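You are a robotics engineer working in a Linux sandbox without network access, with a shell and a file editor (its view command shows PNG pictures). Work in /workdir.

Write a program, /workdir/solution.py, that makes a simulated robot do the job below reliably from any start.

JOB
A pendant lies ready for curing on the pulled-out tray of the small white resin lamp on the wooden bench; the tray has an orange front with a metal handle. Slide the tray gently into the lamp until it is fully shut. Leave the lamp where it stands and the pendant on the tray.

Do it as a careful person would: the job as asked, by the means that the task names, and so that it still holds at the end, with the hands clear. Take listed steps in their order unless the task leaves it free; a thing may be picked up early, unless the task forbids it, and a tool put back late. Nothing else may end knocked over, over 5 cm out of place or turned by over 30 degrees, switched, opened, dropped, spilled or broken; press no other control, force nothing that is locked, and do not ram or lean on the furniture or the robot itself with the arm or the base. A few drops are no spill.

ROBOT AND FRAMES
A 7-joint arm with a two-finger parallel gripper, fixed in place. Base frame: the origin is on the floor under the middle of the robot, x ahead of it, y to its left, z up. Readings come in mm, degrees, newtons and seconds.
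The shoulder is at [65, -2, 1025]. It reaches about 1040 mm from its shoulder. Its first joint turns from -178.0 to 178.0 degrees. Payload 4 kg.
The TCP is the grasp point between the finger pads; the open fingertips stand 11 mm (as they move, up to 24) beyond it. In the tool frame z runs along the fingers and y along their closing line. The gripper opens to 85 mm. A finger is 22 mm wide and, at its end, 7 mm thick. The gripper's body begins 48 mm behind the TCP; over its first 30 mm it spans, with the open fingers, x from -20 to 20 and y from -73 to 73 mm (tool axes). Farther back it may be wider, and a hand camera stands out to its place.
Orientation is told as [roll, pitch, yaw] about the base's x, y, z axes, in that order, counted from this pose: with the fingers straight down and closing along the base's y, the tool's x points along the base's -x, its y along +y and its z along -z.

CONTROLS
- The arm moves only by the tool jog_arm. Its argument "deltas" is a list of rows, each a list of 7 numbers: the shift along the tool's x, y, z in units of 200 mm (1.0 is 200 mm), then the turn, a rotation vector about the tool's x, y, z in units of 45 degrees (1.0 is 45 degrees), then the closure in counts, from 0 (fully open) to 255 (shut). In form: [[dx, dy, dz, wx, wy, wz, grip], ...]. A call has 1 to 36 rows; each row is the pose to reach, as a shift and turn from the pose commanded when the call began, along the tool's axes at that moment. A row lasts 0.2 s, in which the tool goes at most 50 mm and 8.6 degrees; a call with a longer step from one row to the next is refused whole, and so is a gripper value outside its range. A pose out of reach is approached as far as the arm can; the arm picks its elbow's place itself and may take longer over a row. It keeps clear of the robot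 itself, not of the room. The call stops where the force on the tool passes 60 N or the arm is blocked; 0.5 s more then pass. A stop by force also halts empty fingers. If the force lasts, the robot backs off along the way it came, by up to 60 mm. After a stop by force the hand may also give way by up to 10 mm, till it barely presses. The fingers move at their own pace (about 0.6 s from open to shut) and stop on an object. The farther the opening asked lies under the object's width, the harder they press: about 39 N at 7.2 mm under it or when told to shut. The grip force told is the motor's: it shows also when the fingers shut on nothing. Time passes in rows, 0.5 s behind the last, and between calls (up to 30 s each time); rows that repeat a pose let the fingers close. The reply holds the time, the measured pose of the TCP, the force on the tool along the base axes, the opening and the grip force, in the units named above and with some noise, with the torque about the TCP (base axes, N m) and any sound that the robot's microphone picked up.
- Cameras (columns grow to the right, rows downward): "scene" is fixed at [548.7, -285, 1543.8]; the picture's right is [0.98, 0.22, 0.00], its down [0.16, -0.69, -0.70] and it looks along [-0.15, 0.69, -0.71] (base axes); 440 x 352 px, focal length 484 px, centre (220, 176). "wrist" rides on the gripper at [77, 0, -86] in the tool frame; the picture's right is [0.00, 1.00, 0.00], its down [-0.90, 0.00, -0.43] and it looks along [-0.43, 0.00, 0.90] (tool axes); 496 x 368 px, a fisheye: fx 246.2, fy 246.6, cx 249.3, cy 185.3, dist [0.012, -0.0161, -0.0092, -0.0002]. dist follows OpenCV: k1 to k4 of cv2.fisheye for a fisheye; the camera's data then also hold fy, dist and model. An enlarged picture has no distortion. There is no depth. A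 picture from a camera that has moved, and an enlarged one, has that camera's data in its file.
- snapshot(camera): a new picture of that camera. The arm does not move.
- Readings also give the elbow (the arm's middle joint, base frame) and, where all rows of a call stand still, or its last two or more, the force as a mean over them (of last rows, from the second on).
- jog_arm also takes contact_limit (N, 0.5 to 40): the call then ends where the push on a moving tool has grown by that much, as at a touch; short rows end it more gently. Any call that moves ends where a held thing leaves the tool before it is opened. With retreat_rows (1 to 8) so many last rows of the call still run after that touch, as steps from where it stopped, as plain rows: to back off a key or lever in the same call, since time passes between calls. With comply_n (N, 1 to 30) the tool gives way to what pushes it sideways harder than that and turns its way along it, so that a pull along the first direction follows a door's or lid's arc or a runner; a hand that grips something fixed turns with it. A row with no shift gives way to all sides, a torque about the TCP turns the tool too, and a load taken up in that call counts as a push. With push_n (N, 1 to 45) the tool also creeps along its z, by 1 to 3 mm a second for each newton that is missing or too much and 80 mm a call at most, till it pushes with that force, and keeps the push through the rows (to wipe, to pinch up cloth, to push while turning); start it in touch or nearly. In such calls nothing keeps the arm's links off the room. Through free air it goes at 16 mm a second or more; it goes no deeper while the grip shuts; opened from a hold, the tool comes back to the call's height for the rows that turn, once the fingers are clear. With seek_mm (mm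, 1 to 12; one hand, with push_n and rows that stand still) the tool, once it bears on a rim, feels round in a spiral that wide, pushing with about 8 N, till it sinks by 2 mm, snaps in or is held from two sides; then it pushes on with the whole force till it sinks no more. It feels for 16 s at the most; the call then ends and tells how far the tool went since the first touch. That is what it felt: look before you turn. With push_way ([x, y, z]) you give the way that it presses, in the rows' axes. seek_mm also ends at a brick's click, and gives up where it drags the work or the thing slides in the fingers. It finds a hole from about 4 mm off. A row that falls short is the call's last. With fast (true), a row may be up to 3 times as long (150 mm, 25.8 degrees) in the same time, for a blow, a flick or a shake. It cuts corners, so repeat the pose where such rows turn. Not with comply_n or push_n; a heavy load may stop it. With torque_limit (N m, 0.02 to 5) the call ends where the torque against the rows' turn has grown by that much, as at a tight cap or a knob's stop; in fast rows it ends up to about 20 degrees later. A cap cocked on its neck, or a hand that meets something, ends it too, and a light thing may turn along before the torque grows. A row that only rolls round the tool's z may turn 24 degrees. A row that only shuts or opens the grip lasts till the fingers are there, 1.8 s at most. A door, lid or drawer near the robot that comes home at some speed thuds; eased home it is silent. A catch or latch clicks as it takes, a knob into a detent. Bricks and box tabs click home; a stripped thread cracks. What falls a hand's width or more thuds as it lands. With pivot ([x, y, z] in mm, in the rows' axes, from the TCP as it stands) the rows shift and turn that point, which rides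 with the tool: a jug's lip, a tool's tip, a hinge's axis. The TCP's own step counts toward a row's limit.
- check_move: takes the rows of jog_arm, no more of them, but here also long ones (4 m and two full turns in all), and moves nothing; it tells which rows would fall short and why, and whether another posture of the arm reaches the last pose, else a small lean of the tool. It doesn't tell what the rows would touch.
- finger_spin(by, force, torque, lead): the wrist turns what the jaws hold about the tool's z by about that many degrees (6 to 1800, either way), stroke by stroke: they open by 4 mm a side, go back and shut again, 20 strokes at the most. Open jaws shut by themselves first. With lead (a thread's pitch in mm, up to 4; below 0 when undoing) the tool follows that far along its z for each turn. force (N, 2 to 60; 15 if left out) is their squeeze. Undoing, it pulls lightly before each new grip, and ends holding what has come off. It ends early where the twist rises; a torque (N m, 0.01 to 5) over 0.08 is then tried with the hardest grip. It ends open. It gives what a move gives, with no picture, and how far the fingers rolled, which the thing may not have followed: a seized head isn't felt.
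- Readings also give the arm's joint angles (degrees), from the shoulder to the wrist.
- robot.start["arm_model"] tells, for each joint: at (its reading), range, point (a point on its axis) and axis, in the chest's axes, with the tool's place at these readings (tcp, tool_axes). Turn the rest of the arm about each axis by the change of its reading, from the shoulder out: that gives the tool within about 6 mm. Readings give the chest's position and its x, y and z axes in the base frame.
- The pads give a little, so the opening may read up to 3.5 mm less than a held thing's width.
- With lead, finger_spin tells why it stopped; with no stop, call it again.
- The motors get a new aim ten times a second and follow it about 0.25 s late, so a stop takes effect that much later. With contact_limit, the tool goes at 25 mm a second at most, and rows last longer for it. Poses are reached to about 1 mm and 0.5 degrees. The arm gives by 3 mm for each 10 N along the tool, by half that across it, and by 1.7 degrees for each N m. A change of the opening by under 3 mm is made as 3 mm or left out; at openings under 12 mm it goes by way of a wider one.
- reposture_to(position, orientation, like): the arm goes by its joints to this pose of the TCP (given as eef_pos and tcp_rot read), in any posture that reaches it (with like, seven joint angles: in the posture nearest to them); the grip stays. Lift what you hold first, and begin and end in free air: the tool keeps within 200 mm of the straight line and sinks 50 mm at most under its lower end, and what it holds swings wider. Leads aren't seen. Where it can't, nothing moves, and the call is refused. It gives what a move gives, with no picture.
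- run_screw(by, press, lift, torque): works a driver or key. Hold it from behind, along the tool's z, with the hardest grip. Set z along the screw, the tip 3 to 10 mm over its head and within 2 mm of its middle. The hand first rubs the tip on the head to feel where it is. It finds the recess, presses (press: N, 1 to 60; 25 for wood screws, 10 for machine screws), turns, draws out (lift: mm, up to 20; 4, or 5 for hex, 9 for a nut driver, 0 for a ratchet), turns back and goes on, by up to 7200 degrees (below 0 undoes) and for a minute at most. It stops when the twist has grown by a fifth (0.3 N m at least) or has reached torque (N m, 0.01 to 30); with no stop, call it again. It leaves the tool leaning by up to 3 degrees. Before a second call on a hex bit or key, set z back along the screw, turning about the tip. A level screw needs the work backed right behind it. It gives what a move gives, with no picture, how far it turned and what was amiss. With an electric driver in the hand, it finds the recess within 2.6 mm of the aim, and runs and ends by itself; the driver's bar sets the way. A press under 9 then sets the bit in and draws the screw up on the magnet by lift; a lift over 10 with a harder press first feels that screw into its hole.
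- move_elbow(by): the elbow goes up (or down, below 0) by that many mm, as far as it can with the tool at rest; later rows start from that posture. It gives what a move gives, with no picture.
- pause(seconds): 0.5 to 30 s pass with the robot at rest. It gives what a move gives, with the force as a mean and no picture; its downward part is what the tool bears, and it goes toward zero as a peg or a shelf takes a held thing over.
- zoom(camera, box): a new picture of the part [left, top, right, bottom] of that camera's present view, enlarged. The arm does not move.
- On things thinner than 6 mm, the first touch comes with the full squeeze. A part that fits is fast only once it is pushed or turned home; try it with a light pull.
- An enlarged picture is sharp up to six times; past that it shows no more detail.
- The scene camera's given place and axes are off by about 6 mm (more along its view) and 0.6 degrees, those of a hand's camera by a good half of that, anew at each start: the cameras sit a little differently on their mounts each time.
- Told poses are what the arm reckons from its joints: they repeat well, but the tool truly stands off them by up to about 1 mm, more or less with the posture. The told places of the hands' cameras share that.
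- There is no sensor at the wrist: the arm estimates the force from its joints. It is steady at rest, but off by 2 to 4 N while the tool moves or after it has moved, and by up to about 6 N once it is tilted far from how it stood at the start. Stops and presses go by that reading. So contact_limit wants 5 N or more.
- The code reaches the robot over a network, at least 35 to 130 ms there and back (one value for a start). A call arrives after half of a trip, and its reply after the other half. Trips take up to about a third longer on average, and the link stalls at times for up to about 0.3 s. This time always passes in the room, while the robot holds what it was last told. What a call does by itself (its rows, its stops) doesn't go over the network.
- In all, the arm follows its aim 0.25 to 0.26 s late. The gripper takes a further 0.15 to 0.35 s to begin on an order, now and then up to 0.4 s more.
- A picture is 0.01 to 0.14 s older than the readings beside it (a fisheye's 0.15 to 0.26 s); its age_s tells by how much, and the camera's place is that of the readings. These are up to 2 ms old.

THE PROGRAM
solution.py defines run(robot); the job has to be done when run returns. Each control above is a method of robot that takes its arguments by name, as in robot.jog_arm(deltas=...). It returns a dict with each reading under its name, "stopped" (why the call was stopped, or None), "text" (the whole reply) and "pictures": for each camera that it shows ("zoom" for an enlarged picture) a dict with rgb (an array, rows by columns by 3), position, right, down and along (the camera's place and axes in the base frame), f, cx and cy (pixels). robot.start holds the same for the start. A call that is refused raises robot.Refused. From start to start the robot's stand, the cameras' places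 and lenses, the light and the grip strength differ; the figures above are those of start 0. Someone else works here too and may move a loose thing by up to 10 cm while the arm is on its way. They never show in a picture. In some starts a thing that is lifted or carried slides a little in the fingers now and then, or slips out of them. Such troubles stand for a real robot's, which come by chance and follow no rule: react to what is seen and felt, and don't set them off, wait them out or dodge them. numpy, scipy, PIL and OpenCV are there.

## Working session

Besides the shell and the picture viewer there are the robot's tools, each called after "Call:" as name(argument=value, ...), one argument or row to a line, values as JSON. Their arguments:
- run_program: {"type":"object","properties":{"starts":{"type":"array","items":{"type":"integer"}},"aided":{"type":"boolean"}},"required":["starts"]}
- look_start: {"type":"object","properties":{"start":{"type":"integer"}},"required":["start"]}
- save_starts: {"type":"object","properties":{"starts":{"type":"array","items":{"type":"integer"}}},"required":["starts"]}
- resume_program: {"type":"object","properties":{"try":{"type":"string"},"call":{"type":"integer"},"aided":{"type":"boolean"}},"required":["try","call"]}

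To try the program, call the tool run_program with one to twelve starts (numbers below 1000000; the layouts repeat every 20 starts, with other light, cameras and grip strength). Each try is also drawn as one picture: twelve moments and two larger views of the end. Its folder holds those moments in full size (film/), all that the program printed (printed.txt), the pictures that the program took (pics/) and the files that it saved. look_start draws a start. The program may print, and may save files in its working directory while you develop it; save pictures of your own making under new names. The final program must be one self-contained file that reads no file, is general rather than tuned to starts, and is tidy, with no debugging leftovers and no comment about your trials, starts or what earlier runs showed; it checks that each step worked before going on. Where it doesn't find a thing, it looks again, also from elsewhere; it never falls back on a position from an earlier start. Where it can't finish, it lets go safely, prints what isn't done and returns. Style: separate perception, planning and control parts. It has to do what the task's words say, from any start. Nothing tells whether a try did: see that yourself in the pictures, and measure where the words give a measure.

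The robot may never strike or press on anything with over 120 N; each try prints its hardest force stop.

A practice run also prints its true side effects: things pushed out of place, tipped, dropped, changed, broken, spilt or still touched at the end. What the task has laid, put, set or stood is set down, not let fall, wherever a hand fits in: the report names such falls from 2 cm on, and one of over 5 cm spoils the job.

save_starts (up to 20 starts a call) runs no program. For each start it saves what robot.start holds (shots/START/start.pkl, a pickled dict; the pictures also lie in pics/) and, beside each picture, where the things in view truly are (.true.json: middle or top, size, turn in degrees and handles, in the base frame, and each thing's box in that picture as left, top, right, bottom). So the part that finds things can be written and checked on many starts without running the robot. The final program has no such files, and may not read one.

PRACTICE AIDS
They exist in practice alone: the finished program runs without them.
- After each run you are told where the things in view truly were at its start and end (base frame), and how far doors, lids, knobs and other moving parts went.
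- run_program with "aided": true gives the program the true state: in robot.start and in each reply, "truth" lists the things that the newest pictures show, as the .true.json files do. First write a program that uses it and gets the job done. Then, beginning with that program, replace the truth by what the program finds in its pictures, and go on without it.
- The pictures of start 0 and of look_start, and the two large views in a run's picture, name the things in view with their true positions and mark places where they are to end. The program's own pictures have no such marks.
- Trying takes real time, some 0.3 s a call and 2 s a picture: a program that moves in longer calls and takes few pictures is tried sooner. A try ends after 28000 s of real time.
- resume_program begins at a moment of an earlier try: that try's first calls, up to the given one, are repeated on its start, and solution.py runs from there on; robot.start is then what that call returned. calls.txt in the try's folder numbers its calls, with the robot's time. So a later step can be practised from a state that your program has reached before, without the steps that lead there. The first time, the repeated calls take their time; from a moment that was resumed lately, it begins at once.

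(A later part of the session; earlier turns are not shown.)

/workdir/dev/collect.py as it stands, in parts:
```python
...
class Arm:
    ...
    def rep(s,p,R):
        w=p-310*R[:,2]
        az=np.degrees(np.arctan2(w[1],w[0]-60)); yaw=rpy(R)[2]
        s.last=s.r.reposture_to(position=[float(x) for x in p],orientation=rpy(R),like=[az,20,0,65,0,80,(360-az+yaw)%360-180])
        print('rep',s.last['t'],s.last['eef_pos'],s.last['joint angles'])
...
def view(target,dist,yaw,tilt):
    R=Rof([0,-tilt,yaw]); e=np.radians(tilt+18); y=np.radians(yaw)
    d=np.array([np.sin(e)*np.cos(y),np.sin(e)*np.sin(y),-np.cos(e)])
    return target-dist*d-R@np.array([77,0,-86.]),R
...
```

```bash
cd /workdir; cat runs/006_start15/log.txt; head -14 runs/006_start0/log.txt
```

```text
0.3 15.3 115.3 34 0.4 -0.0 False [-4.2, -0.9, 0.7]
0.5 9.9 115.0 23 -0.07 -0.0 False [-3.3, -0.3, 0.7]
0.8 9.2 114.4 13 0.28 -0.0 False [0.5, -1.1, 0.1]
1.2 10.2 114.6 10 0.12 -0.0 False [-2.4, 0.8, 0.6]
1.8 9.5 114.5 6 -0.24 -0.0 True [-3.2, -0.1, 0.1]
0.3 10.1 114.1 33 0.15 -0.0 False [-3.8, 0.3, 0.2]
0.5 10.4 114.3 24 0.07 -0.0 False [-3.9, 0.7, 1.0]
0.8 10.3 114.0 15 0.38 -0.0 False [-3.2, 0.1, -0.1]
1.2 10.8 114.0 10 0.51 -0.0 True [0.2, -0.6, -0.5]
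1.8 10.1 113.8 7 0.37 -0.0 True [-3.9, 1.6, 0.3]
0.3 9.8 114.0 34 -0.04 -0.0 False [-2.5, 0.1, 0.4]
0.5 9.2 113.4 21 0.2 -0.0 False [-2.1, -0.2, -0.4]
0.8 10.6 113.8 15 0.08 -0.0 False [-1.8, -0.2, -0.3]
1.2 9.8 112.6 10 0.1 -0.0 True [-4.5, 0.7, 0.7]
1.8 9.8 111.9 7 0.1 -0.0 True [-4.2, 1.4, 0.2]
0.3 10.2 111.9 32 0.05 -0.0 False [-2.2, -0.7, -0.7]
0.5 9.6 111.4 22 0.09 -0.0 False [-2.8, 0.4, -0.1]
0.8 10.8 111.2 15 0.16 -0.0 True [-2.7, 0.0, -1.0]
1.2 9.9 111.2 10 0.49 -0.0 True [-2.9, 1.5, 0.0]
1.8 10.9 111.6 7 0.2 -0.0 True [-3.2, -0.2, 0.7]
0.3 9.9 111.1 33 0.35 -0.0 False [-1.9, 0.4, -0.1]
0.5 9.3 111.3 21 -0.04 0.0 False [-1.7, -1.9, -0.1]
0.8 10.2 111.0 15 0.27 -0.0 True [-3.5, 0.6, 0.4]
1.2 9.6 110.8 9 0.02 -0.0 False [-2.9, -1.8, 0.1]
1.8 10.1 110.8 7 0.29 -0.0 False [-4.5, 0.5, 0.1]
0.3 9.7 110.7 34 0.2 -0.0 False [-2.0, -1.1, -0.8]
0.5 10.5 110.6 24 0.18 -0.0 False [-4.1, 1.5, 0.7]
0.8 9.6 110.7 14 -0.12 -0.0 False [-2.5, -0.7, 0.0]
1.2 9.6 110.1 9 0.65 -0.0 False [-1.1, 0.6, -0.7]
1.8 9.6 110.5 6 -0.34 -0.0 True [0.3, -0.1, -0.2]
0.3 13.5 114.5 36 0.43 -0.0 True [-2.0, 0.9, -1.8]
0.5 6.8 111.9 16 0.06 2.3 False [0.1, -1.5, -0.3]
0.8 12.0 114.2 17 0.23 -0.0 False [-1.6, -0.8, -2.1]
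1.2 10.5 113.9 10 0.32 -0.0 True [-2.7, 2.1, -0.6]
1.8 5.9 110.2 4 1.31 3.1 False [-1.5, -0.9, -3.2]
0.3 13.8 114.4 34 0.06 -0.0 False [-4.9, -1.1, -1.9]
0.5 8.2 112.9 19 1.06 0.5 True [-1.0, -1.6, -1.1]
0.8 6.5 109.7 10 1.21 4.1 False [-1.2, 0.0, -1.5]
1.2 5.5 105.1 6 2.28 5.5 False [0.2, -3.4, -1.9]
1.8 15.4 110.8 10 1.99 2.0 False [-0.7, -0.4, -3.6]
0.3 13.6 114.5 32 0.12 -0.0 False [-1.9, 1.2, -3.2]
0.5 5.2 109.4 13 1.31 3.7 False [-2.3, -2.1, -1.0]
0.8 0.0 99.1 2 1.77 0.0 False [0.8, -1.8, -1.6]
1.2 5.9 95.1 6 1.45 5.9 False [1.1, -2.1, -3.6]
```

```bash
cd /workdir; cat > dev/show.py <<'E'
import pickle,glob,numpy as np,cv2,sys
rows=[]
for s in [0,4,12]:
    D=pickle.load(open(f'runs/005_start{s}/data.pkl','rb'))
    ims=[]
    for k in ['survey','open','open_side','low','near']:
        im=D[k]['pic']['rgb'][:,:,::-1]
        im=cv2.copyMakeBorder(im,0,496-im.shape[0],0,496-im.shape[1],0)
        ims.append(cv2.resize(im,(380,380),interpolation=cv2.INTER_AREA))
    rows.append(np.hstack(ims))
cv2.imwrite('dev/a.png',np.vstack(rows))
D=pickle.load(open(f'runs/005_start4/data.pkl','rb'))
cv2.imwrite('dev/b.png',np.vstack([cv2.resize(D[k]['pic']['rgb'][:,:,::-1],None,fx=2,fy=2,interpolation=cv2.INTER_CUBIC) for k in ['near','shut']]))
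print({k:(v['pic']['rgb'].shape,v['pic']['f']) for k,v in D.items()})
E
python3 dev/show.py
```

```text
{'survey': ((368, 496, 3), 246.2), 'open_f': ((368, 496, 3), 246.2), 'open': ((496, 496, 3), 450.2), 'open_side': ((496, 496, 3), 450.2), 'low_f': ((368, 496, 3), 246.2), 'low': ((496, 496, 3), 324.8), 'near': ((496, 496, 3), 382.8), 'shut': ((496, 496, 3), 382.8)}
```

View /workdir/dev/a.png

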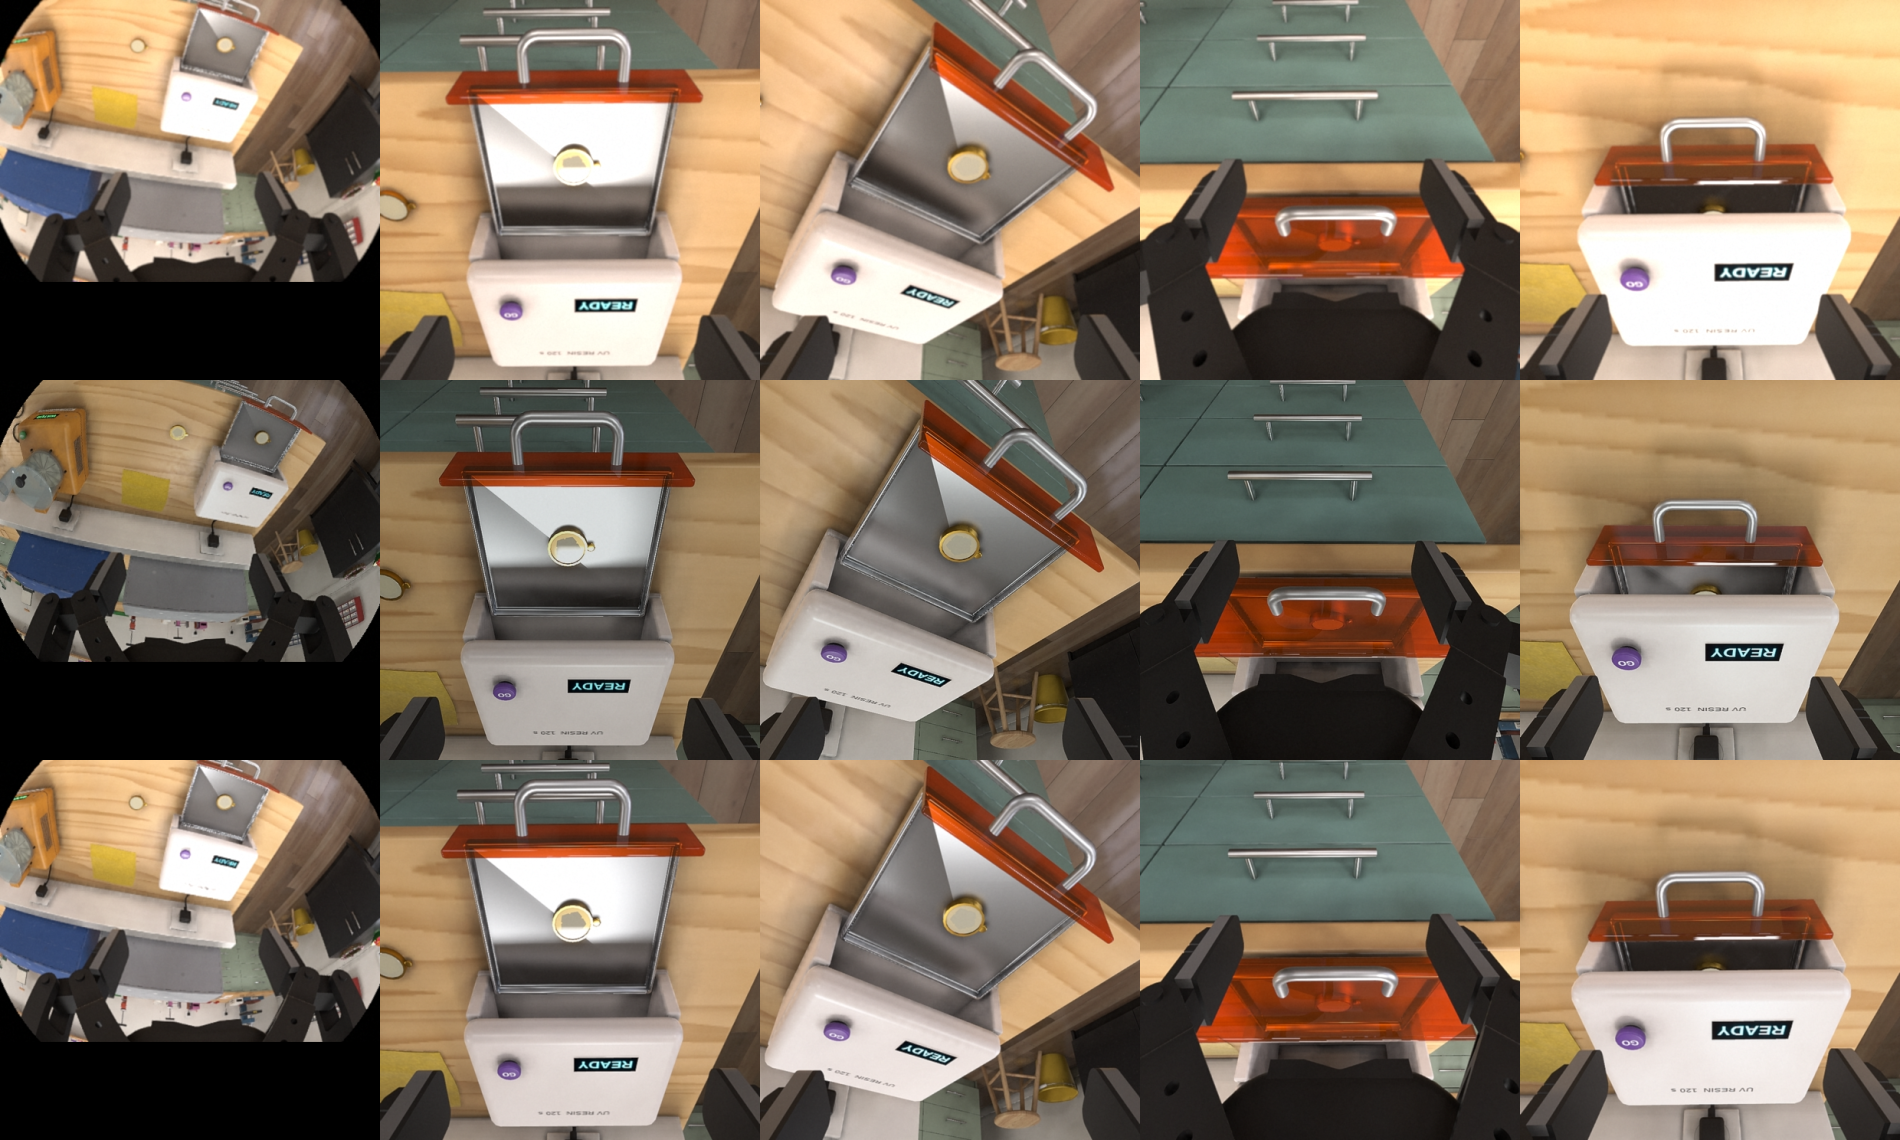

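View /workdir/dev/b.png

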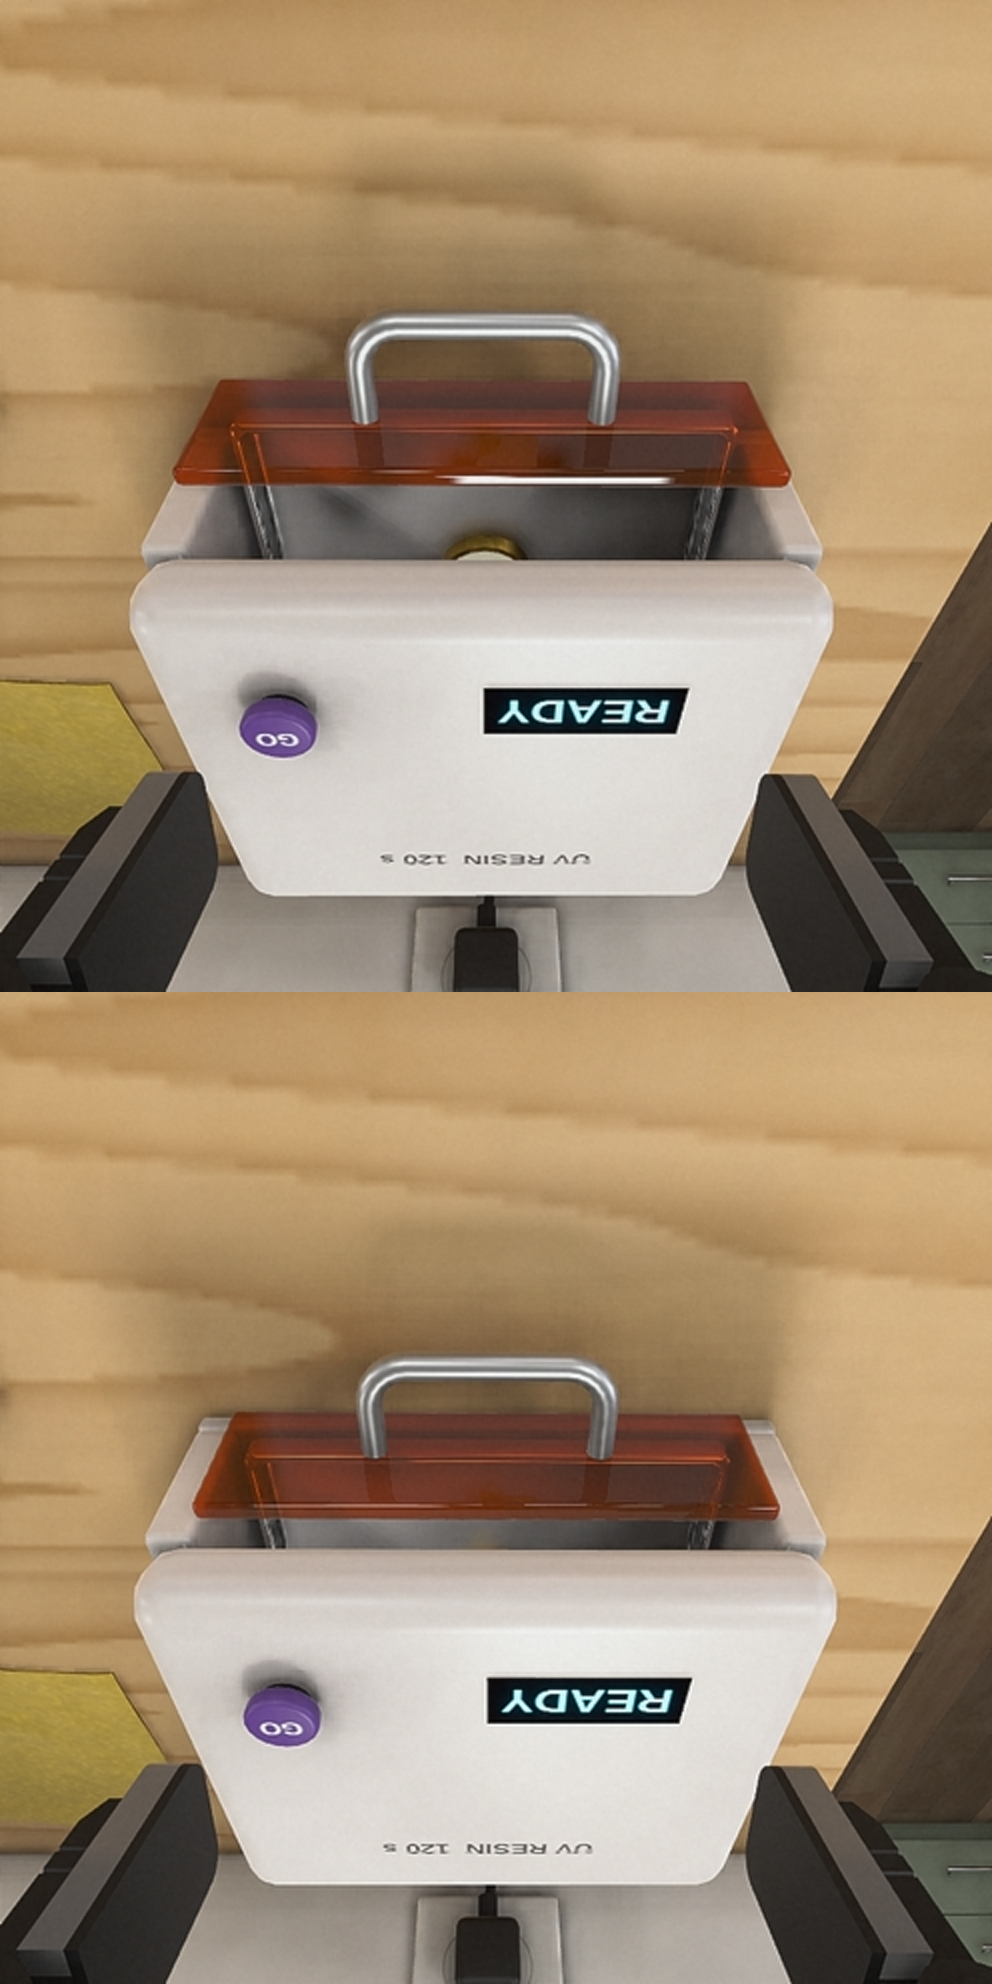

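```bash
cd /workdir; cat > dev/percep.py <<'E'
from dataclasses import dataclass, replace
from itertools import combinations, product

import cv2
import numpy as np
from scipy.ndimage import gaussian_filter1d, map_coordinates
from scipy.optimize import least_squares
from scipy.spatial.transform import Rotation

UP = np.array([0.0, 0.0, 1.0])


def unit(vectors):
    return vectors / np.linalg.norm(vectors, axis=-1, keepdims=True)


@dataclass(frozen=True)
class Box:
    low: tuple
    high: tuple
    rounding: float
    tint: tuple
    slides: bool = False


DISPLAY = Box((29.0, 3.0, 95.0), (50.0, 67.0, 95.3), 0.0, (-1.0, 0.0, 0.0))
HOOD = Box((0.0, -100.0, 70.0), (170.0, 100.0, 95.0), 10.0, (0.0, 0.0, 1.0))
FRONT = Box((-4.5, -89.0, 8.0), (-0.5, 89.0, 55.0), 1.0, (1.0, -1.3, 0.0), slides=True)
BUTTON = np.array([40.0, -60.0, 102.0])
BUTTON_RADIUS = 11.5
TRAVEL = 135.0


@dataclass(frozen=True)
class Lamp:
    origin: np.ndarray
    yaw: float
    gap: float = 0.0

    @property
    def axes(self):
        return Rotation.from_euler("z", self.yaw, degrees=True).as_matrix()

    def to_base(self, points, slides=False):
        return self.origin + (np.asarray(points) - [self.gap * slides, 0.0, 0.0]) @ self.axes.T


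class View:
    def __init__(self, picture):
        self.rgb = np.asarray(picture["rgb"], np.float32)
        self.position = np.asarray(picture["position"], float)
        self.axes = np.column_stack([picture[name] for name in ("right", "down", "along")])
        self.focal = np.array([picture["f"], picture.get("fy", picture["f"])], float)
        self.centre = np.array([picture["cx"], picture["cy"]], float) - 0.5
        self.dist = picture["dist"] if picture.get("model") == "fisheye" else None

    def _bend(self, angle):
        return angle * (1 + sum(k * angle ** (2 * i + 2) for i, k in enumerate(self.dist)))

    def project(self, points, skew=(0.0, 0.0, 0.0)):
        local = (np.atleast_2d(points) - self.position) @ self.axes @ Rotation.from_rotvec(skew, degrees=True).as_matrix()
        if self.dist is None:
            plane = local[:, :2] / np.maximum(local[:, 2:], 1e-3)
        else:
            radius = np.maximum(np.linalg.norm(local[:, :2], axis=1, keepdims=True), 1e-9)
            plane = local[:, :2] / radius * self._bend(np.arctan2(radius, local[:, 2:]))
        return self.centre + self.focal * plane

    def ray(self, pixel):
        plane = (np.asarray(pixel, float) - self.centre) / self.focal
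        if self.dist is not None:
            radius = max(np.linalg.norm(plane), 1e-9)
            angles = np.linspace(0.0, 1.4, 200)
            plane = plane / radius * np.tan(np.interp(radius, self._bend(angles), angles))
        return self.axes @ unit(np.append(plane, 1.0))

    def shows(self, pixels):
        return np.all((pixels >= 1) & (pixels <= np.array(self.rgb.shape[1::-1]) - 2), axis=-1)

    def sample(self, image, pixels):
        return map_coordinates(image, [pixels[..., 1], pixels[..., 0]], order=1, mode="nearest")


def blobs(mask, smallest):
    count, _, stats, centres = cv2.connectedComponentsWithStats(mask.astype(np.uint8))
    return [(centres[i], stats[i, cv2.CC_STAT_AREA]) for i in range(1, count) if stats[i, cv2.CC_STAT_AREA] >= smallest]


def mark_blobs(view):
    red, green, blue = np.moveaxis(cv2.GaussianBlur(view.rgb, (0, 0), 0.8), 2, 0)
    purple = (blue > 1.22 * green + 6) & (red > 1.08 * green + 3) & (blue > red)
    purple = cv2.morphologyEx(purple.astype(np.uint8), cv2.MORPH_CLOSE, np.ones((5, 5)))
    ground = cv2.morphologyEx(np.minimum(red, blue), cv2.MORPH_CLOSE, np.ones((55, 55)))
    dark = (red < 0.6 * ground) & (ground > 90)
    dark = cv2.morphologyEx(dark.astype(np.uint8), cv2.MORPH_CLOSE, np.ones((3, 3)))
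    count, labels, stats, centres = cv2.connectedComponentsWithStats(dark)
    cyan = np.bincount(labels.ravel(), (np.minimum(green, blue) > 1.15 * red + 8).ravel(), count)
    areas = stats[:, cv2.CC_STAT_AREA]
    displays = [(centres[i], areas[i]) for i in range(1, count) if areas[i] >= 30 and cyan[i] > 0.08 * areas[i]]
    return blobs(purple, 12), displays


def lamp_from_marks(view, button_pixel, display_pixel):
    middle = np.add(DISPLAY.low, DISPLAY.high) / 2
    span = middle - BUTTON
    rays = [view.ray(button_pixel), view.ray(display_pixel)]
    if max(ray[2] for ray in rays) > -0.2:
        return None
    to_button, to_display = (ray / -ray[2] for ray in rays)
    spread, lift = (to_display - to_button)[:2], -span[2] * to_display[:2]
    height = np.roots([spread @ spread, 2 * spread @ lift, lift @ lift - span[:2] @ span[:2]]).real.max()
    seen = height * spread + lift
    yaw = np.degrees(np.arctan2(seen[1], seen[0]) - np.arctan2(span[1], span[0]))
    turned = Lamp(np.zeros(3), (yaw + 180) % 360 - 180)
    return replace(turned, origin=view.position + height * to_button - turned.to_base(BUTTON))


def find_lamp(view,dbg=False):
    best, least = None, 0.9
    for (button, button_area), (display, display_area) in product(*mark_blobs(view)):
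        lamp = lamp_from_marks(view, button, display)
        if lamp is None:
            continue
        (x0, y0, top), (x1, y1, _) = DISPLAY.low, DISPLAY.high
        corners = view.project(lamp.to_base([(x0, y0, top), (x1, y0, top), (x1, y1, top), (x0, y1, top)]))
        size = BUTTON_RADIUS * view.focal[0] / np.linalg.norm(lamp.to_base(BUTTON) - view.position)
        expected = np.array([np.pi * size ** 2, cv2.contourArea(corners.astype(np.float32))])
        misfit = np.abs(np.log([button_area, display_area] / np.maximum(expected, 1.0))).sum()
        lid = view.project(lamp.to_base([(x, y, top) for x in (18, 70, 95) for y in (-75, -25, 25, 75)]))
        colours = np.array([view.sample(view.rgb[..., k], lid) for k in range(3)])
        white = np.mean((colours.min(axis=0) > 0.72 * colours.max(axis=0)) & (colours.min(axis=0) > 90))
        if dbg: print('   cand',lamp,round(misfit,2),white)
        if white >= 0.7 and misfit < least:
            best, least = lamp, misfit
    return best


def outline(box, lamp, view):
    """Points along the box's silhouette, and their outward directions, in the lamp's frame."""
    eye = (view.position - lamp.to_base(np.zeros(3), box.slides)) @ lamp.axes
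    inner = np.array([np.add(box.low, box.rounding), np.subtract(box.high, box.rounding)])
    edges = []
    for (i, j), (a, b) in product(combinations(range(3), 2), product((0, 1), repeat=2)):
        k = 3 - i - j
        length = inner[1, k] - inner[0, k]
        facing = [(eye[n] - inner[side, n]) * (2 * side - 1) > box.rounding for n, side in ((i, a), (j, b))]
        if facing[0] == facing[1] or length < 8:
            continue
        points = np.zeros((int(np.clip(length / 4, 8, 30)), 3))
        points[:, i], points[:, j] = inner[a, i], inner[b, j]
        points[:, k] = inner[0, k] + length * np.linspace(0.08, 0.92, len(points))
        along = np.eye(3)[k]
        outward = unit(np.cross(along, points - eye))
        outward *= np.sign(outward[:, [i]] * (2 * a - 1) + outward[:, [j]] * (2 * b - 1))
        edges.append((points + box.rounding * outward, outward, along, (i,j,a,b)))
    return edges


def trace(box, lamp, view, reach, skew=(0, 0, 0)):
    image = view.rgb @ np.float32(box.tint)
    found = []
    for points, outward, along, key in outline(box, lamp, view):
        pixels, ahead, outside = (view.project(lamp.to_base(points + shift, box.slides), skew) for shift in (0, along, outward))
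        normals = unit(ahead - pixels)[:, ::-1] * [1, -1]
        scale = np.sum((outside - pixels) * normals, axis=1)
        normals *= np.sign(scale)[:, None]
        half = max(2.0, reach * np.abs(scale).mean())
        steps = np.arange(-half - 3, half + 3.01, 0.25)
        profiles = view.sample(image, pixels[:, None] + steps[:, None] * normals[:, None])
        drops = -4 * gaussian_filter1d(profiles, 3.0, axis=1, order=1, mode="nearest")
        best = np.argmax(drops * np.exp(-0.5 * (steps / half) ** 2), axis=1)
        rows = np.arange(len(points))
        window = np.clip(best[:, None] + np.arange(-3, 4), 0, len(steps) - 1)
        best = window[rows, np.argmax(drops[rows[:, None], window], axis=1)]
        good = view.shows(pixels) & (drops[rows, best] > 4.0) & (np.abs(steps[best]) < half)
        found.append(dict(points=points, normals=normals, pixels=pixels + steps[best, None] * normals, good=good, key=key, strength=drops[rows,best]))
    return found


def find_gap(view, lamp):
    image = cv2.GaussianBlur(view.rgb, (0, 0), 0.8)
    orange = np.clip((image[..., 0] - image[..., 1]) / (image[..., 0] + 10) * 5 - 1.2, 0, 1)

    def contrast(gap):
        trial = replace(lamp, gap=gap)
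        edges = outline(FRONT, trial, view)
        points, outward = (np.vstack([edge[n] for edge in edges]) for n in (0, 1))
        inside, outside = (view.project(trial.to_base(points + side * outward, True)) for side in (-2.5, 2.5))
        return np.mean((view.sample(orange, inside) - view.sample(orange, outside)) * view.shows(inside))

    gaps = np.arange(-10.0, TRAVEL + 15, 1.5)
    sc=[contrast(g) for g in gaps]
    return gaps[np.argmax(sc)], max(sc)


def fit_lamp(view, lamp, parts=None):
    parts = parts or (DISPLAY, HOOD, FRONT)
    state = np.array([*lamp.origin, lamp.yaw, lamp.gap, 0.0, 0.0, 0.0])

    def lamp_of(values):
        return Lamp(values[:3].copy(), values[3], values[4])

    def misses(values, traces):
        lamp=lamp_of(values)
        return [[np.sum((view.project(lamp.to_base(e['points'], box.slides), values[5:]) - e['pixels']) * e['normals'], axis=1)[e['good']] for e in edges] for box, edges in traces]

    for reach, softness in ((6.0, 2.0), (4.0, 1.0), (2.0, 0.5), (1.5, 0.4)):
        traces = [(box, trace(box, lamp_of(state), view, reach, state[5:])) for box in parts]
        state = least_squares(lambda v: np.concatenate([*sum(misses(v, traces), []), v[5:] * 3.0]), state, loss="cauchy", f_scale=softness).x
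    return lamp_of(state), state[5:], traces, misses(state, traces)
E
cat > dev/t1.py <<'E'
import sys,glob,pickle,json,time; sys.path.insert(0,'dev')
from percep import *
def truth(T):
    d=[t for t in T if t['name']=='resin lamp drawer'][0]
    u=np.array([1,-1,0])/2**.5
    o=(np.array(d['centre'])+np.array(d['handles'][0])+u*84.3)/2+u*(d['now']-49.3); o[2]=880
    return Lamp(o,-45.,d['now'])
if __name__=='__main__':
  for s in range(20):
    d=pickle.load(open(f'shots/{s}/start.pkl','rb')); T=truth(json.load(open(f'shots/{s}/pics/000_scene.true.json'))['things'])
    r=[]
    for c in ['scene','wrist']:
        l=find_lamp(View(d['pictures'][c])); r.append(l and (np.round(l.origin-T.origin).tolist(),round(float(l.yaw))))
    print(s,r)
  for f in sorted(glob.glob('runs/005_*/data.pkl')):
    D=pickle.load(open(f,'rb')); r=[]
    for k in ['survey','open','open_side','near','shut']:
        v=View(D[k]['pic']); T=truth(D[k]['truth']); l=find_lamp(v)
        r.append(l and (np.round(l.origin-T.origin).astype(int).tolist(),round(float(l.yaw)),round(float(find_gap(v,l)[0]-T.gap))))
    print(f[9:17],r)
E
python3 dev/t1.py
```

```text
0 [([0.0, 11.0, -34.0], -45), None]
1 [([-19.0, -12.0, -28.0], -45), ([23.0, 4.0, -18.0], -45)]
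2 [([-0.0, -10.0, -10.0], -45), None]
3 [([34.0, -13.0, -16.0], -47), None]
4 [([-2.0, -33.0, -24.0], -46), None]
5 [([-29.0, -17.0, -45.0], -45), None]
6 [([-12.0, 6.0, -26.0], -45), None]
7 [([-11.0, -2.0, -22.0], -46), None]
8 [([18.0, -31.0, -40.0], -46), None]
9 [([-3.0, -17.0, -25.0], -45), None]
10 [([-7.0, -34.0, -19.0], -45), None]
11 [([23.0, -22.0, -15.0], -47), None]
12 [([5.0, 13.0, -8.0], -44), ([15.0, 3.0, -11.0], -45)]
13 [([3.0, -20.0, -31.0], -46), None]
14 [None, None]
15 [None, None]
16 [([21.0, -23.0, -25.0], -46), ([15.0, -8.0, -13.0], -46)]
17 [([-8.0, 17.0, -23.0], -45), None]
18 [([-8.0, 14.0, -17.0], -45), None]
19 [None, ([20.0, -12.0, -12.0], -46)]
start0/d [None, ([12, -10, -9], -46, 12), ([20, -9, -10], -46, 14), ([7, -9, -9], -45, 9), ([7, -9, -8], -45, 2)]
start1/d [([17, -6, -23], -46, 14), ([8, -13, -12], -45, 12), ([17, -13, -12], -45, 12), ([4, -10, -9], -45, 0), ([5, -10, -10], -45, -1)]
start10/ [([25, -3, -23], -45, 14), ([18, -14, -13], -45, 14), ([27, -7, -12], -45, 14), ([13, -13, -13], -44, 0), ([13, -12, -13], -44, 8)]
start12/ [([3, -2, -12], -47, 11), ([6, -6, -6], -45, 12), ([10, -9, -9], -45, 14), ([1, -6, -6], -45, 8), ([2, -6, -7], -45, 10)]
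start15/ [([18, -6, -23], -45, 14), ([8, -15, -10], -45, 12), ([19, -14, -12], -45, 14), ([5, -14, -8], -45, 8), ([5, -12, -8], -45, 10)]
start16/ [None, ([9, -17, -11], -45, 12), ([17, -14, -12], -45, 12), ([5, -14, -11], -45, 9), ([6, -15, -11], -45, -1)]
start3/d [None, ([13, -18, -13], -46, 12), ([23, -12, -11], -46, 12), ([10, -15, -12], -45, 0), ([10, -16, -11], -45, -1)]
start4/d [([15, -7, -17], -46, 12), ([9, -16, -10], -46, 12), ([18, -14, -10], -46, 12), ([5, -14, -10], -46, 0), ([5, -13, -10], -46, -1)]
start7/d [([16, -1, -19], -46, 11), ([11, -11, -13], -46, 12), ([19, -8, -14], -45, 12), ([7, -11, -13], -45, 0), ([7, -9, -13], -45, 8)]
start8/d [None, ([5, -9, -7], -45, 12), ([15, -11, -12], -46, 14), ([2, -6, -7], -45, 8), ([3, -6, -7], -45, -1)]
```

```bash
cd /workdir; cat > dev/t2.py <<'E'
import sys; sys.path.insert(0,'dev')
from t1 import *
D=pickle.load(open('runs/005_start4/data.pkl','rb'))
v=View(D['near']['pic']); T=truth(D['near']['truth']); print(T)
def atz(px,z):
    r=v.ray(np.array(px)/2-0.25); p=v.position+r*(z+880-v.position[2])/r[2]; return np.round((p-T.origin)@T.axes,1)
def atx(px,x):
    r=v.ray(np.array(px)/2-0.25)@T.axes; e=(v.position-T.origin)@T.axes; return np.round(e+r*(x-e[0])/r[0],1)
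for px in [(484,688),(689,688),(677,734),(484,734)]: print('disp',atz(px,95))
print('btn',atz((278,727),101),atz((240,727),101),atz((317,727),101))
print('hood',atz((130,610),88),atz((833,610),88),atz((480,895),93),atx((480,560),2))
for px in [(220,380),(748,382)]: print('plate bottom',atx(px,-T.gap-4))
for px in [(173,470),(792,472)]: print('plate top',atx(px,-T.gap-4))
print(atx((480,486),-T.gap))
print('handle',atz((480,313),35),atz((480,337),35),atz((347,380),35),atz((620,380),35))
E
python3 dev/t2.py
```

```text
Lamp(origin=array([699.69220959, 177.30779041, 880.        ]), yaw=-45.0, gap=15.2)
disp [30.6 -2.5 95. ]
disp [30.7 56.6 95. ]
disp [52.4 56.8 95. ]
disp [52.3 -2.7 95. ]
btn [ 40.9 -62.7 101. ] [ 40.8 -73.8 101. ] [ 40.9 -51.3 101. ]
hood [  6.1 -98.3  88. ] [ 6.4 92.7 88. ] [164.2  -5.7  93. ] [ 2.  -3.5 72. ]
plate bottom [-19.2 -87.6   7.2]
plate bottom [-19.2  81.9   8.9]
plate top [-19.2 -87.6  58.9]
plate top [-19.2  82.1  60.2]
[-15.2  -3.4  60.8]
handle [-52.2  -3.1  35. ] [-45.7  -3.2  35. ] [-33.3 -41.1  35. ] [-33.2  36.3  35. ]
```

```bash
cd /workdir; cat > dev/calib.py <<'E'
import sys,copy; sys.path.insert(0,'dev')
from t1 import *
import percep
names='dx0 dx1 dy0 dy1 dz hx0 hx1 hw hz0 hz1 hr px0 px1 pw pz0 pz1'.split()
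d0=np.array([29,51,0,60,95.3, 0,170,100,70,95,10, -4,0,85,8,60.])
def boxes(d):
    return (Box((d[0],d[2],d[4]-0.2),(d[1],d[3],d[4]),0.,DISPLAY.tint),Box((d[5],-d[7],d[8]),(d[6],d[7],d[9]),d[10],HOOD.tint),Box((d[11],-d[13],d[14]),(d[12],d[13],d[15]),1.0,FRONT.tint,True))
runs=[]
for f in sorted(glob.glob('runs/005_*/data.pkl')):
    D=pickle.load(open(f,'rb'))
    runs.append([(View(D[k]['pic']),truth(D[k]['truth'])) for k in ['open','open_side','near','shut']])
def adj(v,T,m):
    v=copy.copy(v); v.position=v.position+v.axes@m[:3]; v.axes=v.axes@Rotation.from_rotvec(m[3:6],degrees=True).as_matrix()
    return v,Lamp(T.origin+[m[6],m[7],0],T.yaw,T.gap)
M=np.zeros((len(runs),8)); d=d0.copy()
for i,r in enumerate(runs):
    v,T=r[2]; l,sk,_,_=fit_lamp(v,fit_lamp(v,T,boxes(d))[0],boxes(d)); M[i,:3]=v.axes.T@(T.origin-l.origin); M[i,3:6]=sk
sig=np.array([2.5,2.5,2.5,.3,.3,.3,.3,.3])
for reach,soft in [(4,1.5),(2.5,.7),(1.5,.4)]:
    tr=[[[trace(b,T,v,reach) for b in boxes(d)] for v,T in (adj(v,T,m) for v,T in r)] for r,m in zip(runs,M)]
    def rr(d,m,i,tags=None):
        out=[]
        for (v,T),t in zip(runs[i],tr[i]):
            v,T=adj(v,T,m)
            for bi,(b,es) in enumerate(zip(boxes(d),t)):
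                o={e[3]:e for e in outline(b,T,v)}
                for e in es:
                    n=len(e['good'])
                    if e['key'] not in o: out.append(np.zeros(e['good'].sum())); continue
                    p=o[e['key']][0]; p=p[0]+(p[-1]-p[0])*np.linspace(0,1,n)[:,None]
                    x=np.sum((v.project(T.to_base(p,b.slides))-e['pixels'])*e['normals'],1)[e['good']]; out.append(x)
                    if tags is not None: tags.setdefault((bi,e['key']),[]).append((x,e['good'].mean(),e['strength']))
        return np.concatenate(out)
    for it in range(5):
        n=len(d); H=np.zeros((n+M.size,)*2); g=np.zeros(n+M.size)
        for i in range(len(runs)):
            r0=rr(d,M[i],i); J=np.zeros((len(r0),n+M.size))
            for k in range(n): e=np.zeros(n); e[k]=.02; J[:,k]=(rr(d+e,M[i],i)-r0)/.02
            for k in range(8): e=np.zeros(8); e[k]=.01; J[:,n+8*i+k]=(rr(d,M[i]+e,i)-r0)/.01
            w=1/(1+(r0/soft)**2); H+=J.T@(J*w[:,None]); g+=J.T@(w*r0)
        pw=np.concatenate([np.full(n,1/3.**2),np.tile(1/sig**2,len(runs))]); pw[4]=100
        x=np.concatenate([d-d0,M.ravel()]); dx=-np.linalg.solve(H+np.diag(pw),g+pw*x); d=d+dx[:n]; M=M+dx[n:].reshape(M.shape)
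    print(dict(zip(names,np.round(d,2).tolist())))
np.set_printoptions(suppress=True,linewidth=150); print(np.round(M,2))
tags={}
for i in range(len(runs)): rr(d,M[i],i,tags)
for k,t in sorted(tags.items()):
    x=np.concatenate([a[0] for a in t]); print(k,len(t),'med %.2f mad %.2f good %.2f str %.0f per-view sd %.2f'%(np.median(x),np.median(abs(x-np.median(x))),np.mean([a[1] for a in t]),np.median(np.concatenate([a[2] for a in t])),np.std([np.median(a[0]) for a in t if len(a[0])>3])))
E
time python3 dev/calib.py
```

```text
{'dx0': 31.14, 'dx1': 51.67, 'dy0': 0.41, 'dy1': 59.7, 'dz': 95.22, 'hx0': 2.85, 'hx1': 168.99, 'hw': 98.02, 'hz0': 67.97, 'hz1': 91.89, 'hr': 4.34, 'px0': -7.82, 'px1': -0.83, 'pw': 83.66, 'pz0': 12.17, 'pz1': 61.4}
{'dx0': 30.85, 'dx1': 51.35, 'dy0': 0.57, 'dy1': 59.59, 'dz': 95.25, 'hx0': 1.3, 'hx1': 168.38, 'hw': 99.0, 'hz0': 65.83, 'hz1': 94.34, 'hr': 10.24, 'px0': -7.84, 'px1': -0.86, 'pw': 83.67, 'pz0': 11.95, 'pz1': 61.3}
{'dx0': 30.21, 'dx1': 50.68, 'dy0': 0.63, 'dy1': 59.5, 'dz': 95.28, 'hx0': -0.11, 'hx1': 168.58, 'hw': 99.2, 'hz0': 66.46, 'hz1': 94.23, 'hr': 10.86, 'px0': -7.86, 'px1': -0.85, 'pw': 83.77, 'pz0': 11.33, 'pz1': 60.71}
[[ 0.8   3.01  1.55  0.91 -0.47  0.37  0.79  0.71]
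 [ 0.51  2.32  0.73  0.24  0.29  0.12  1.1   0.71]
 [-0.73  1.34 -6.12  0.79 -0.64  0.69 -0.08  0.37]
 [ 0.56  3.91  7.1   0.52 -0.43  0.3  -0.63 -0.61]
 [ 0.97  0.18  1.48  0.27  0.08  0.27  0.14 -0.62]
 [ 2.44  2.41 -1.75  0.71 -0.2  -0.06 -0.96 -0.76]
 [-0.68 -0.88 -4.77  0.44  0.27  0.17  0.05  0.12]
 [ 3.84  2.34 -1.38  0.71 -0.13 -0.11  0.08  0.29]
 [ 1.89  4.77 -1.89  0.66 -0.61  0.12  0.05  0.54]
 [-1.92  3.75  5.58  0.44  0.13  0.18 -0.53 -0.64]]
(0, (0, 2, 0, 0)) 40 med -0.01 mad 0.40 good 1.00 str 79 per-view sd 0.61
(0, (0, 2, 1, 1)) 40 med -0.03 mad 0.35 good 1.00 str 83 per-view sd 0.62
(0, (1, 2, 0, 0)) 27 med -0.00 mad 0.45 good 1.00 str 76 per-view sd 0.78
(0, (1, 2, 0, 1)) 12 med -0.02 mad 0.49 good 1.00 str 89 per-view sd 0.79
(0, (1, 2, 1, 1)) 40 med -0.00 mad 0.43 good 0.98 str 84 per-view sd 0.80
(1, (0, 2, 0, 0)) 40 med -0.01 mad 0.30 good 0.94 str 24 per-view sd 0.53
(1, (0, 2, 1, 1)) 40 med 0.04 mad 0.42 good 0.97 str 41 per-view sd 0.67
(1, (1, 2, 0, 0)) 10 med 0.86 mad 0.62 good 0.40 str 5 per-view sd 0.89
(1, (1, 2, 0, 1)) 30 med -0.08 mad 0.43 good 0.92 str 42 per-view sd 0.54
(1, (1, 2, 1, 1)) 40 med 0.09 mad 0.66 good 0.89 str 46 per-view sd 0.86
(2, (0, 1, 0, 0)) 30 med 0.07 mad 0.30 good 1.00 str 19 per-view sd 0.47
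(2, (0, 1, 0, 1)) 40 med 0.03 mad 0.54 good 0.95 str 22 per-view sd 1.12
(2, (0, 1, 1, 0)) 10 med 0.19 mad 1.10 good 0.97 str 12 per-view sd 0.82
(2, (0, 2, 0, 0)) 40 med 0.00 mad 0.31 good 0.87 str 13 per-view sd 0.58
(2, (0, 2, 1, 1)) 40 med -0.00 mad 0.38 good 0.92 str 29 per-view sd 0.57
real	0m44.093s
user	0m57.403s
sys	0m0.222s
```

```bash
cd /workdir; cat > dev/calib.py <<'E'
import sys,copy; sys.path.insert(0,'dev')
from t1 import *
names='dx0 dx1 dy0 dy1 dz hx0 hx1 hw hz0 hz1 hr px0 px1 pw pz0 pz1'.split()
d0=np.array([30,51,0.5,59.5,95.3, 0,170,100,66,95,11, -7,-1,84,11,60.])
def boxes(d):
    return (Box((d[0],d[2],d[4]-0.2),(d[1],d[3],d[4]),0.,DISPLAY.tint),Box((d[5],-d[7],d[8]),(d[6],d[7],d[9]),d[10],HOOD.tint),Box((d[11],-d[13],d[14]),(d[12],d[13],d[15]),1.0,FRONT.tint,True))
views=[]
for f in sorted(glob.glob('runs/005_*/data.pkl')):
    D=pickle.load(open(f,'rb'))
    views+=[(View(D[k]['pic']),truth(D[k]['truth'])) for k in ['open','open_side','near','shut']]
def adj(v,T,m):
    v=copy.copy(v); v.position=v.position+v.axes@m[:3]; v.axes=v.axes@Rotation.from_rotvec(m[3:6],degrees=True).as_matrix()
    return v,T
M=np.zeros((len(views),6)); d=d0.copy()
for i,(v,T) in enumerate(views):
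    l=find_lamp(v); l=replace(l,gap=T.gap)
    l,sk,_,_=fit_lamp(v,l,boxes(d)); M[i,:3]=v.axes.T@(T.origin-l.origin); M[i,3:6]=sk
sig=np.array([3,3,3,.4,.4,.4])
for reach,soft in [(4,1.5),(2.5,.5),(1.5,.3)]:
    tr=[[trace(b,*adj(v,T,m)[::-1],reach) for b in boxes(d)] for (v,T),m in zip(views,M)]
    def rr(d,m,i,tags=None):
        out=[]
        v,T=adj(*views[i],m)
        for bi,(b,es) in enumerate(zip(boxes(d),tr[i])):
            o={e[3]:e for e in outline(b,T,v)}
            for e in es:
                n=len(e['good'])
                if e['key'] not in o: out.append(np.zeros(e['good'].sum())); continue
                p=o[e['key']][0]; p=p[0]+(p[-1]-p[0])*np.linspace(0,1,n)[:,None]
                x=np.sum((v.project(T.to_base(p,b.slides))-e['pixels'])*e['normals'],1)[e['good']]; out.append(x)
                if tags is not None: tags.setdefault((bi,e['key']),[]).append((x,e['good'].mean(),e['strength']))
        return np.concatenate(out)
    for it in range(4):
        n=len(d); H=np.zeros((n+M.size,)*2); g=np.zeros(n+M.size)
        for i in range(len(views)):
            r0=rr(d,M[i],i); J=np.zeros((len(r0),n+M.size))
            for k in range(n): e=np.zeros(n); e[k]=.02; J[:,k]=(rr(d+e,M[i],i)-r0)/.02
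            for k in range(6): e=np.zeros(6); e[k]=.01; J[:,n+6*i+k]=(rr(d,M[i]+e,i)-r0)/.01
            w=1/(1+(r0/soft)**2); H+=J.T@(J*w[:,None]); g+=J.T@(w*r0)
        pw=np.concatenate([np.full(n,1/3.**2),np.tile(1/sig**2,len(views))]); pw[4]=100; pw[5]=100
        x=np.concatenate([d-d0,M.ravel()]); dx=-np.linalg.solve(H+np.diag(pw),g+pw*x); d=d+dx[:n]; M=M+dx[n:].reshape(M.shape)
    print(dict(zip(names,np.round(d,2).tolist())))
np.set_printoptions(suppress=True,linewidth=150,precision=2); print(M.reshape(-1,4,6).mean(0)); print(M.reshape(-1,4,6).mean(1).std(0),M.reshape(-1,4,6).std(1).mean(0))
tags={}
for i in range(len(views)): rr(d,M[i],i,tags)
for k,t in sorted(tags.items()):
    x=np.concatenate([a[0] for a in t]); print(k,len(t),'med %.2f mad %.2f good %.2f str %.0f per-view sd %.2f'%(np.median(x),np.median(abs(x-np.median(x))),np.mean([a[1] for a in t]),np.median(np.concatenate([a[2] for a in t])),np.std([np.median(a[0]) for a in t if len(a[0])>3])))
E=[]
for v,T in views:
    l=find_lamp(v); l=replace(l,gap=T.gap+2); l,sk,_,_=fit_lamp(v,l,boxes(d)); E.append([*((l.origin-T.origin)@T.axes),l.yaw+45,l.gap-T.gap])
E=np.array(E).reshape(-1,4,5); print(E.mean(0)); print(E.std(0)); print(E[:,:,4])
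E
time python3 dev/calib.py
```

```text
{'dx0': 28.56, 'dx1': 49.35, 'dy0': 0.26, 'dy1': 59.66, 'dz': 95.28, 'hx0': 0.1, 'hx1': 166.56, 'hw': 97.03, 'hz0': 70.27, 'hz1': 91.64, 'hr': 0.83, 'px0': -8.96, 'px1': -2.78, 'pw': 84.47, 'pz0': 10.0, 'pz1': 60.45}
{'dx0': 29.22, 'dx1': 50.03, 'dy0': 0.27, 'dy1': 59.59, 'dz': 95.29, 'hx0': 0.04, 'hx1': 165.54, 'hw': 97.56, 'hz0': 67.93, 'hz1': 94.37, 'hr': 6.23, 'px0': -8.04, 'px1': -1.93, 'pw': 84.37, 'pz0': 10.02, 'pz1': 60.67}
{'dx0': 29.65, 'dx1': 50.43, 'dy0': 0.34, 'dy1': 59.47, 'dz': 95.31, 'hx0': 0.01, 'hx1': 167.83, 'hw': 98.92, 'hz0': 65.9, 'hz1': 95.06, 'hr': 10.64, 'px0': -7.48, 'px1': -1.48, 'pw': 84.12, 'pz0': 10.41, 'pz1': 61.06}
[[-0.24 -0.91  0.99  0.09 -0.08  0.18]
 [-0.69 -0.93  0.34  0.04  0.12  0.22]
 [-0.38  0.39 -0.78  0.15  0.14  0.26]
 [-0.6   0.21 -0.63  0.12  0.1   0.25]]
[1.51 1.7  3.87 0.19 0.23 0.22] [0.5  0.73 0.81 0.07 0.1  0.05]
(0, (0, 2, 0, 0)) 40 med 0.04 mad 0.20 good 1.00 str 79 per-view sd 0.27
(0, (0, 2, 1, 1)) 40 med 0.01 mad 0.22 good 1.00 str 83 per-view sd 0.30
(0, (1, 2, 0, 0)) 28 med 0.09 mad 0.14 good 1.00 str 76 per-view sd 0.23
(0, (1, 2, 0, 1)) 12 med -0.24 mad 0.17 good 1.00 str 89 per-view sd 0.23
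(0, (1, 2, 1, 1)) 40 med 0.03 mad 0.19 good 1.00 str 84 per-view sd 0.26
(1, (0, 2, 0, 0)) 40 med 0.02 mad 0.11 good 0.93 str 24 per-view sd 0.14
(1, (0, 2, 1, 1)) 40 med 0.00 mad 0.09 good 0.97 str 40 per-view sd 0.09
(1, (1, 2, 0, 0)) 10 med 3.05 mad 0.37 good 0.83 str 5 per-view sd 0.24
(1, (1, 2, 0, 1)) 30 med -0.06 mad 0.05 good 0.92 str 41 per-view sd 0.09
(1, (1, 2, 1, 1)) 40 med 0.02 mad 0.12 good 0.96 str 46 per-view sd 0.15
(2, (0, 1, 0, 0)) 30 med -0.00 mad 0.12 good 1.00 str 19 per-view sd 0.14
(2, (0, 1, 0, 1)) 40 med 0.01 mad 0.12 good 1.00 str 23 per-view sd 0.16
(2, (0, 1, 1, 0)) 10 med 0.20 mad 1.45 good 0.95 str 12 per-view sd 0.68
(2, (0, 2, 0, 0)) 40 med -0.01 mad 0.15 good 0.87 str 13 per-view sd 0.16
(2, (0, 2, 1, 1)) 40 med -0.02 mad 0.15 good 0.90 str 30 per-view sd 0.17
[[ -0.18   0.8    1.97   0.22 -13.55]
 [  1.81   2.24  -3.86  -0.27 -10.99]
 [  0.26   0.08  -0.94  -0.19   0.07]
 [  0.24   0.4   -0.61  -0.12  -0.02]]
[[3.81 2.42 1.75 0.41 1.3 ]
 [3.48 3.65 1.73 0.38 0.26]
 [3.8  1.83 2.25 0.35 0.07]
 [3.92 1.92 2.03 0.36 0.13]]
[[-13.2  -10.74  -0.04  -0.18]
 [-13.07 -10.95   0.14   0.17]
 [-17.46 -10.85  -0.01   0.06]
 [-13.04 -10.91   0.08  -0.03]
 [-13.1  -11.15   0.09   0.  ]
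 [-13.03 -10.78   0.06  -0.14]
 [-13.31 -10.87   0.13  -0.1 ]
 [-13.2  -11.66   0.05  -0.08]
 [-13.06 -11.16   0.2    0.25]
 [-13.03 -10.85  -0.    -0.12]]
real	0m48.357s
user	1m10.207s
sys	0m0.569s
```

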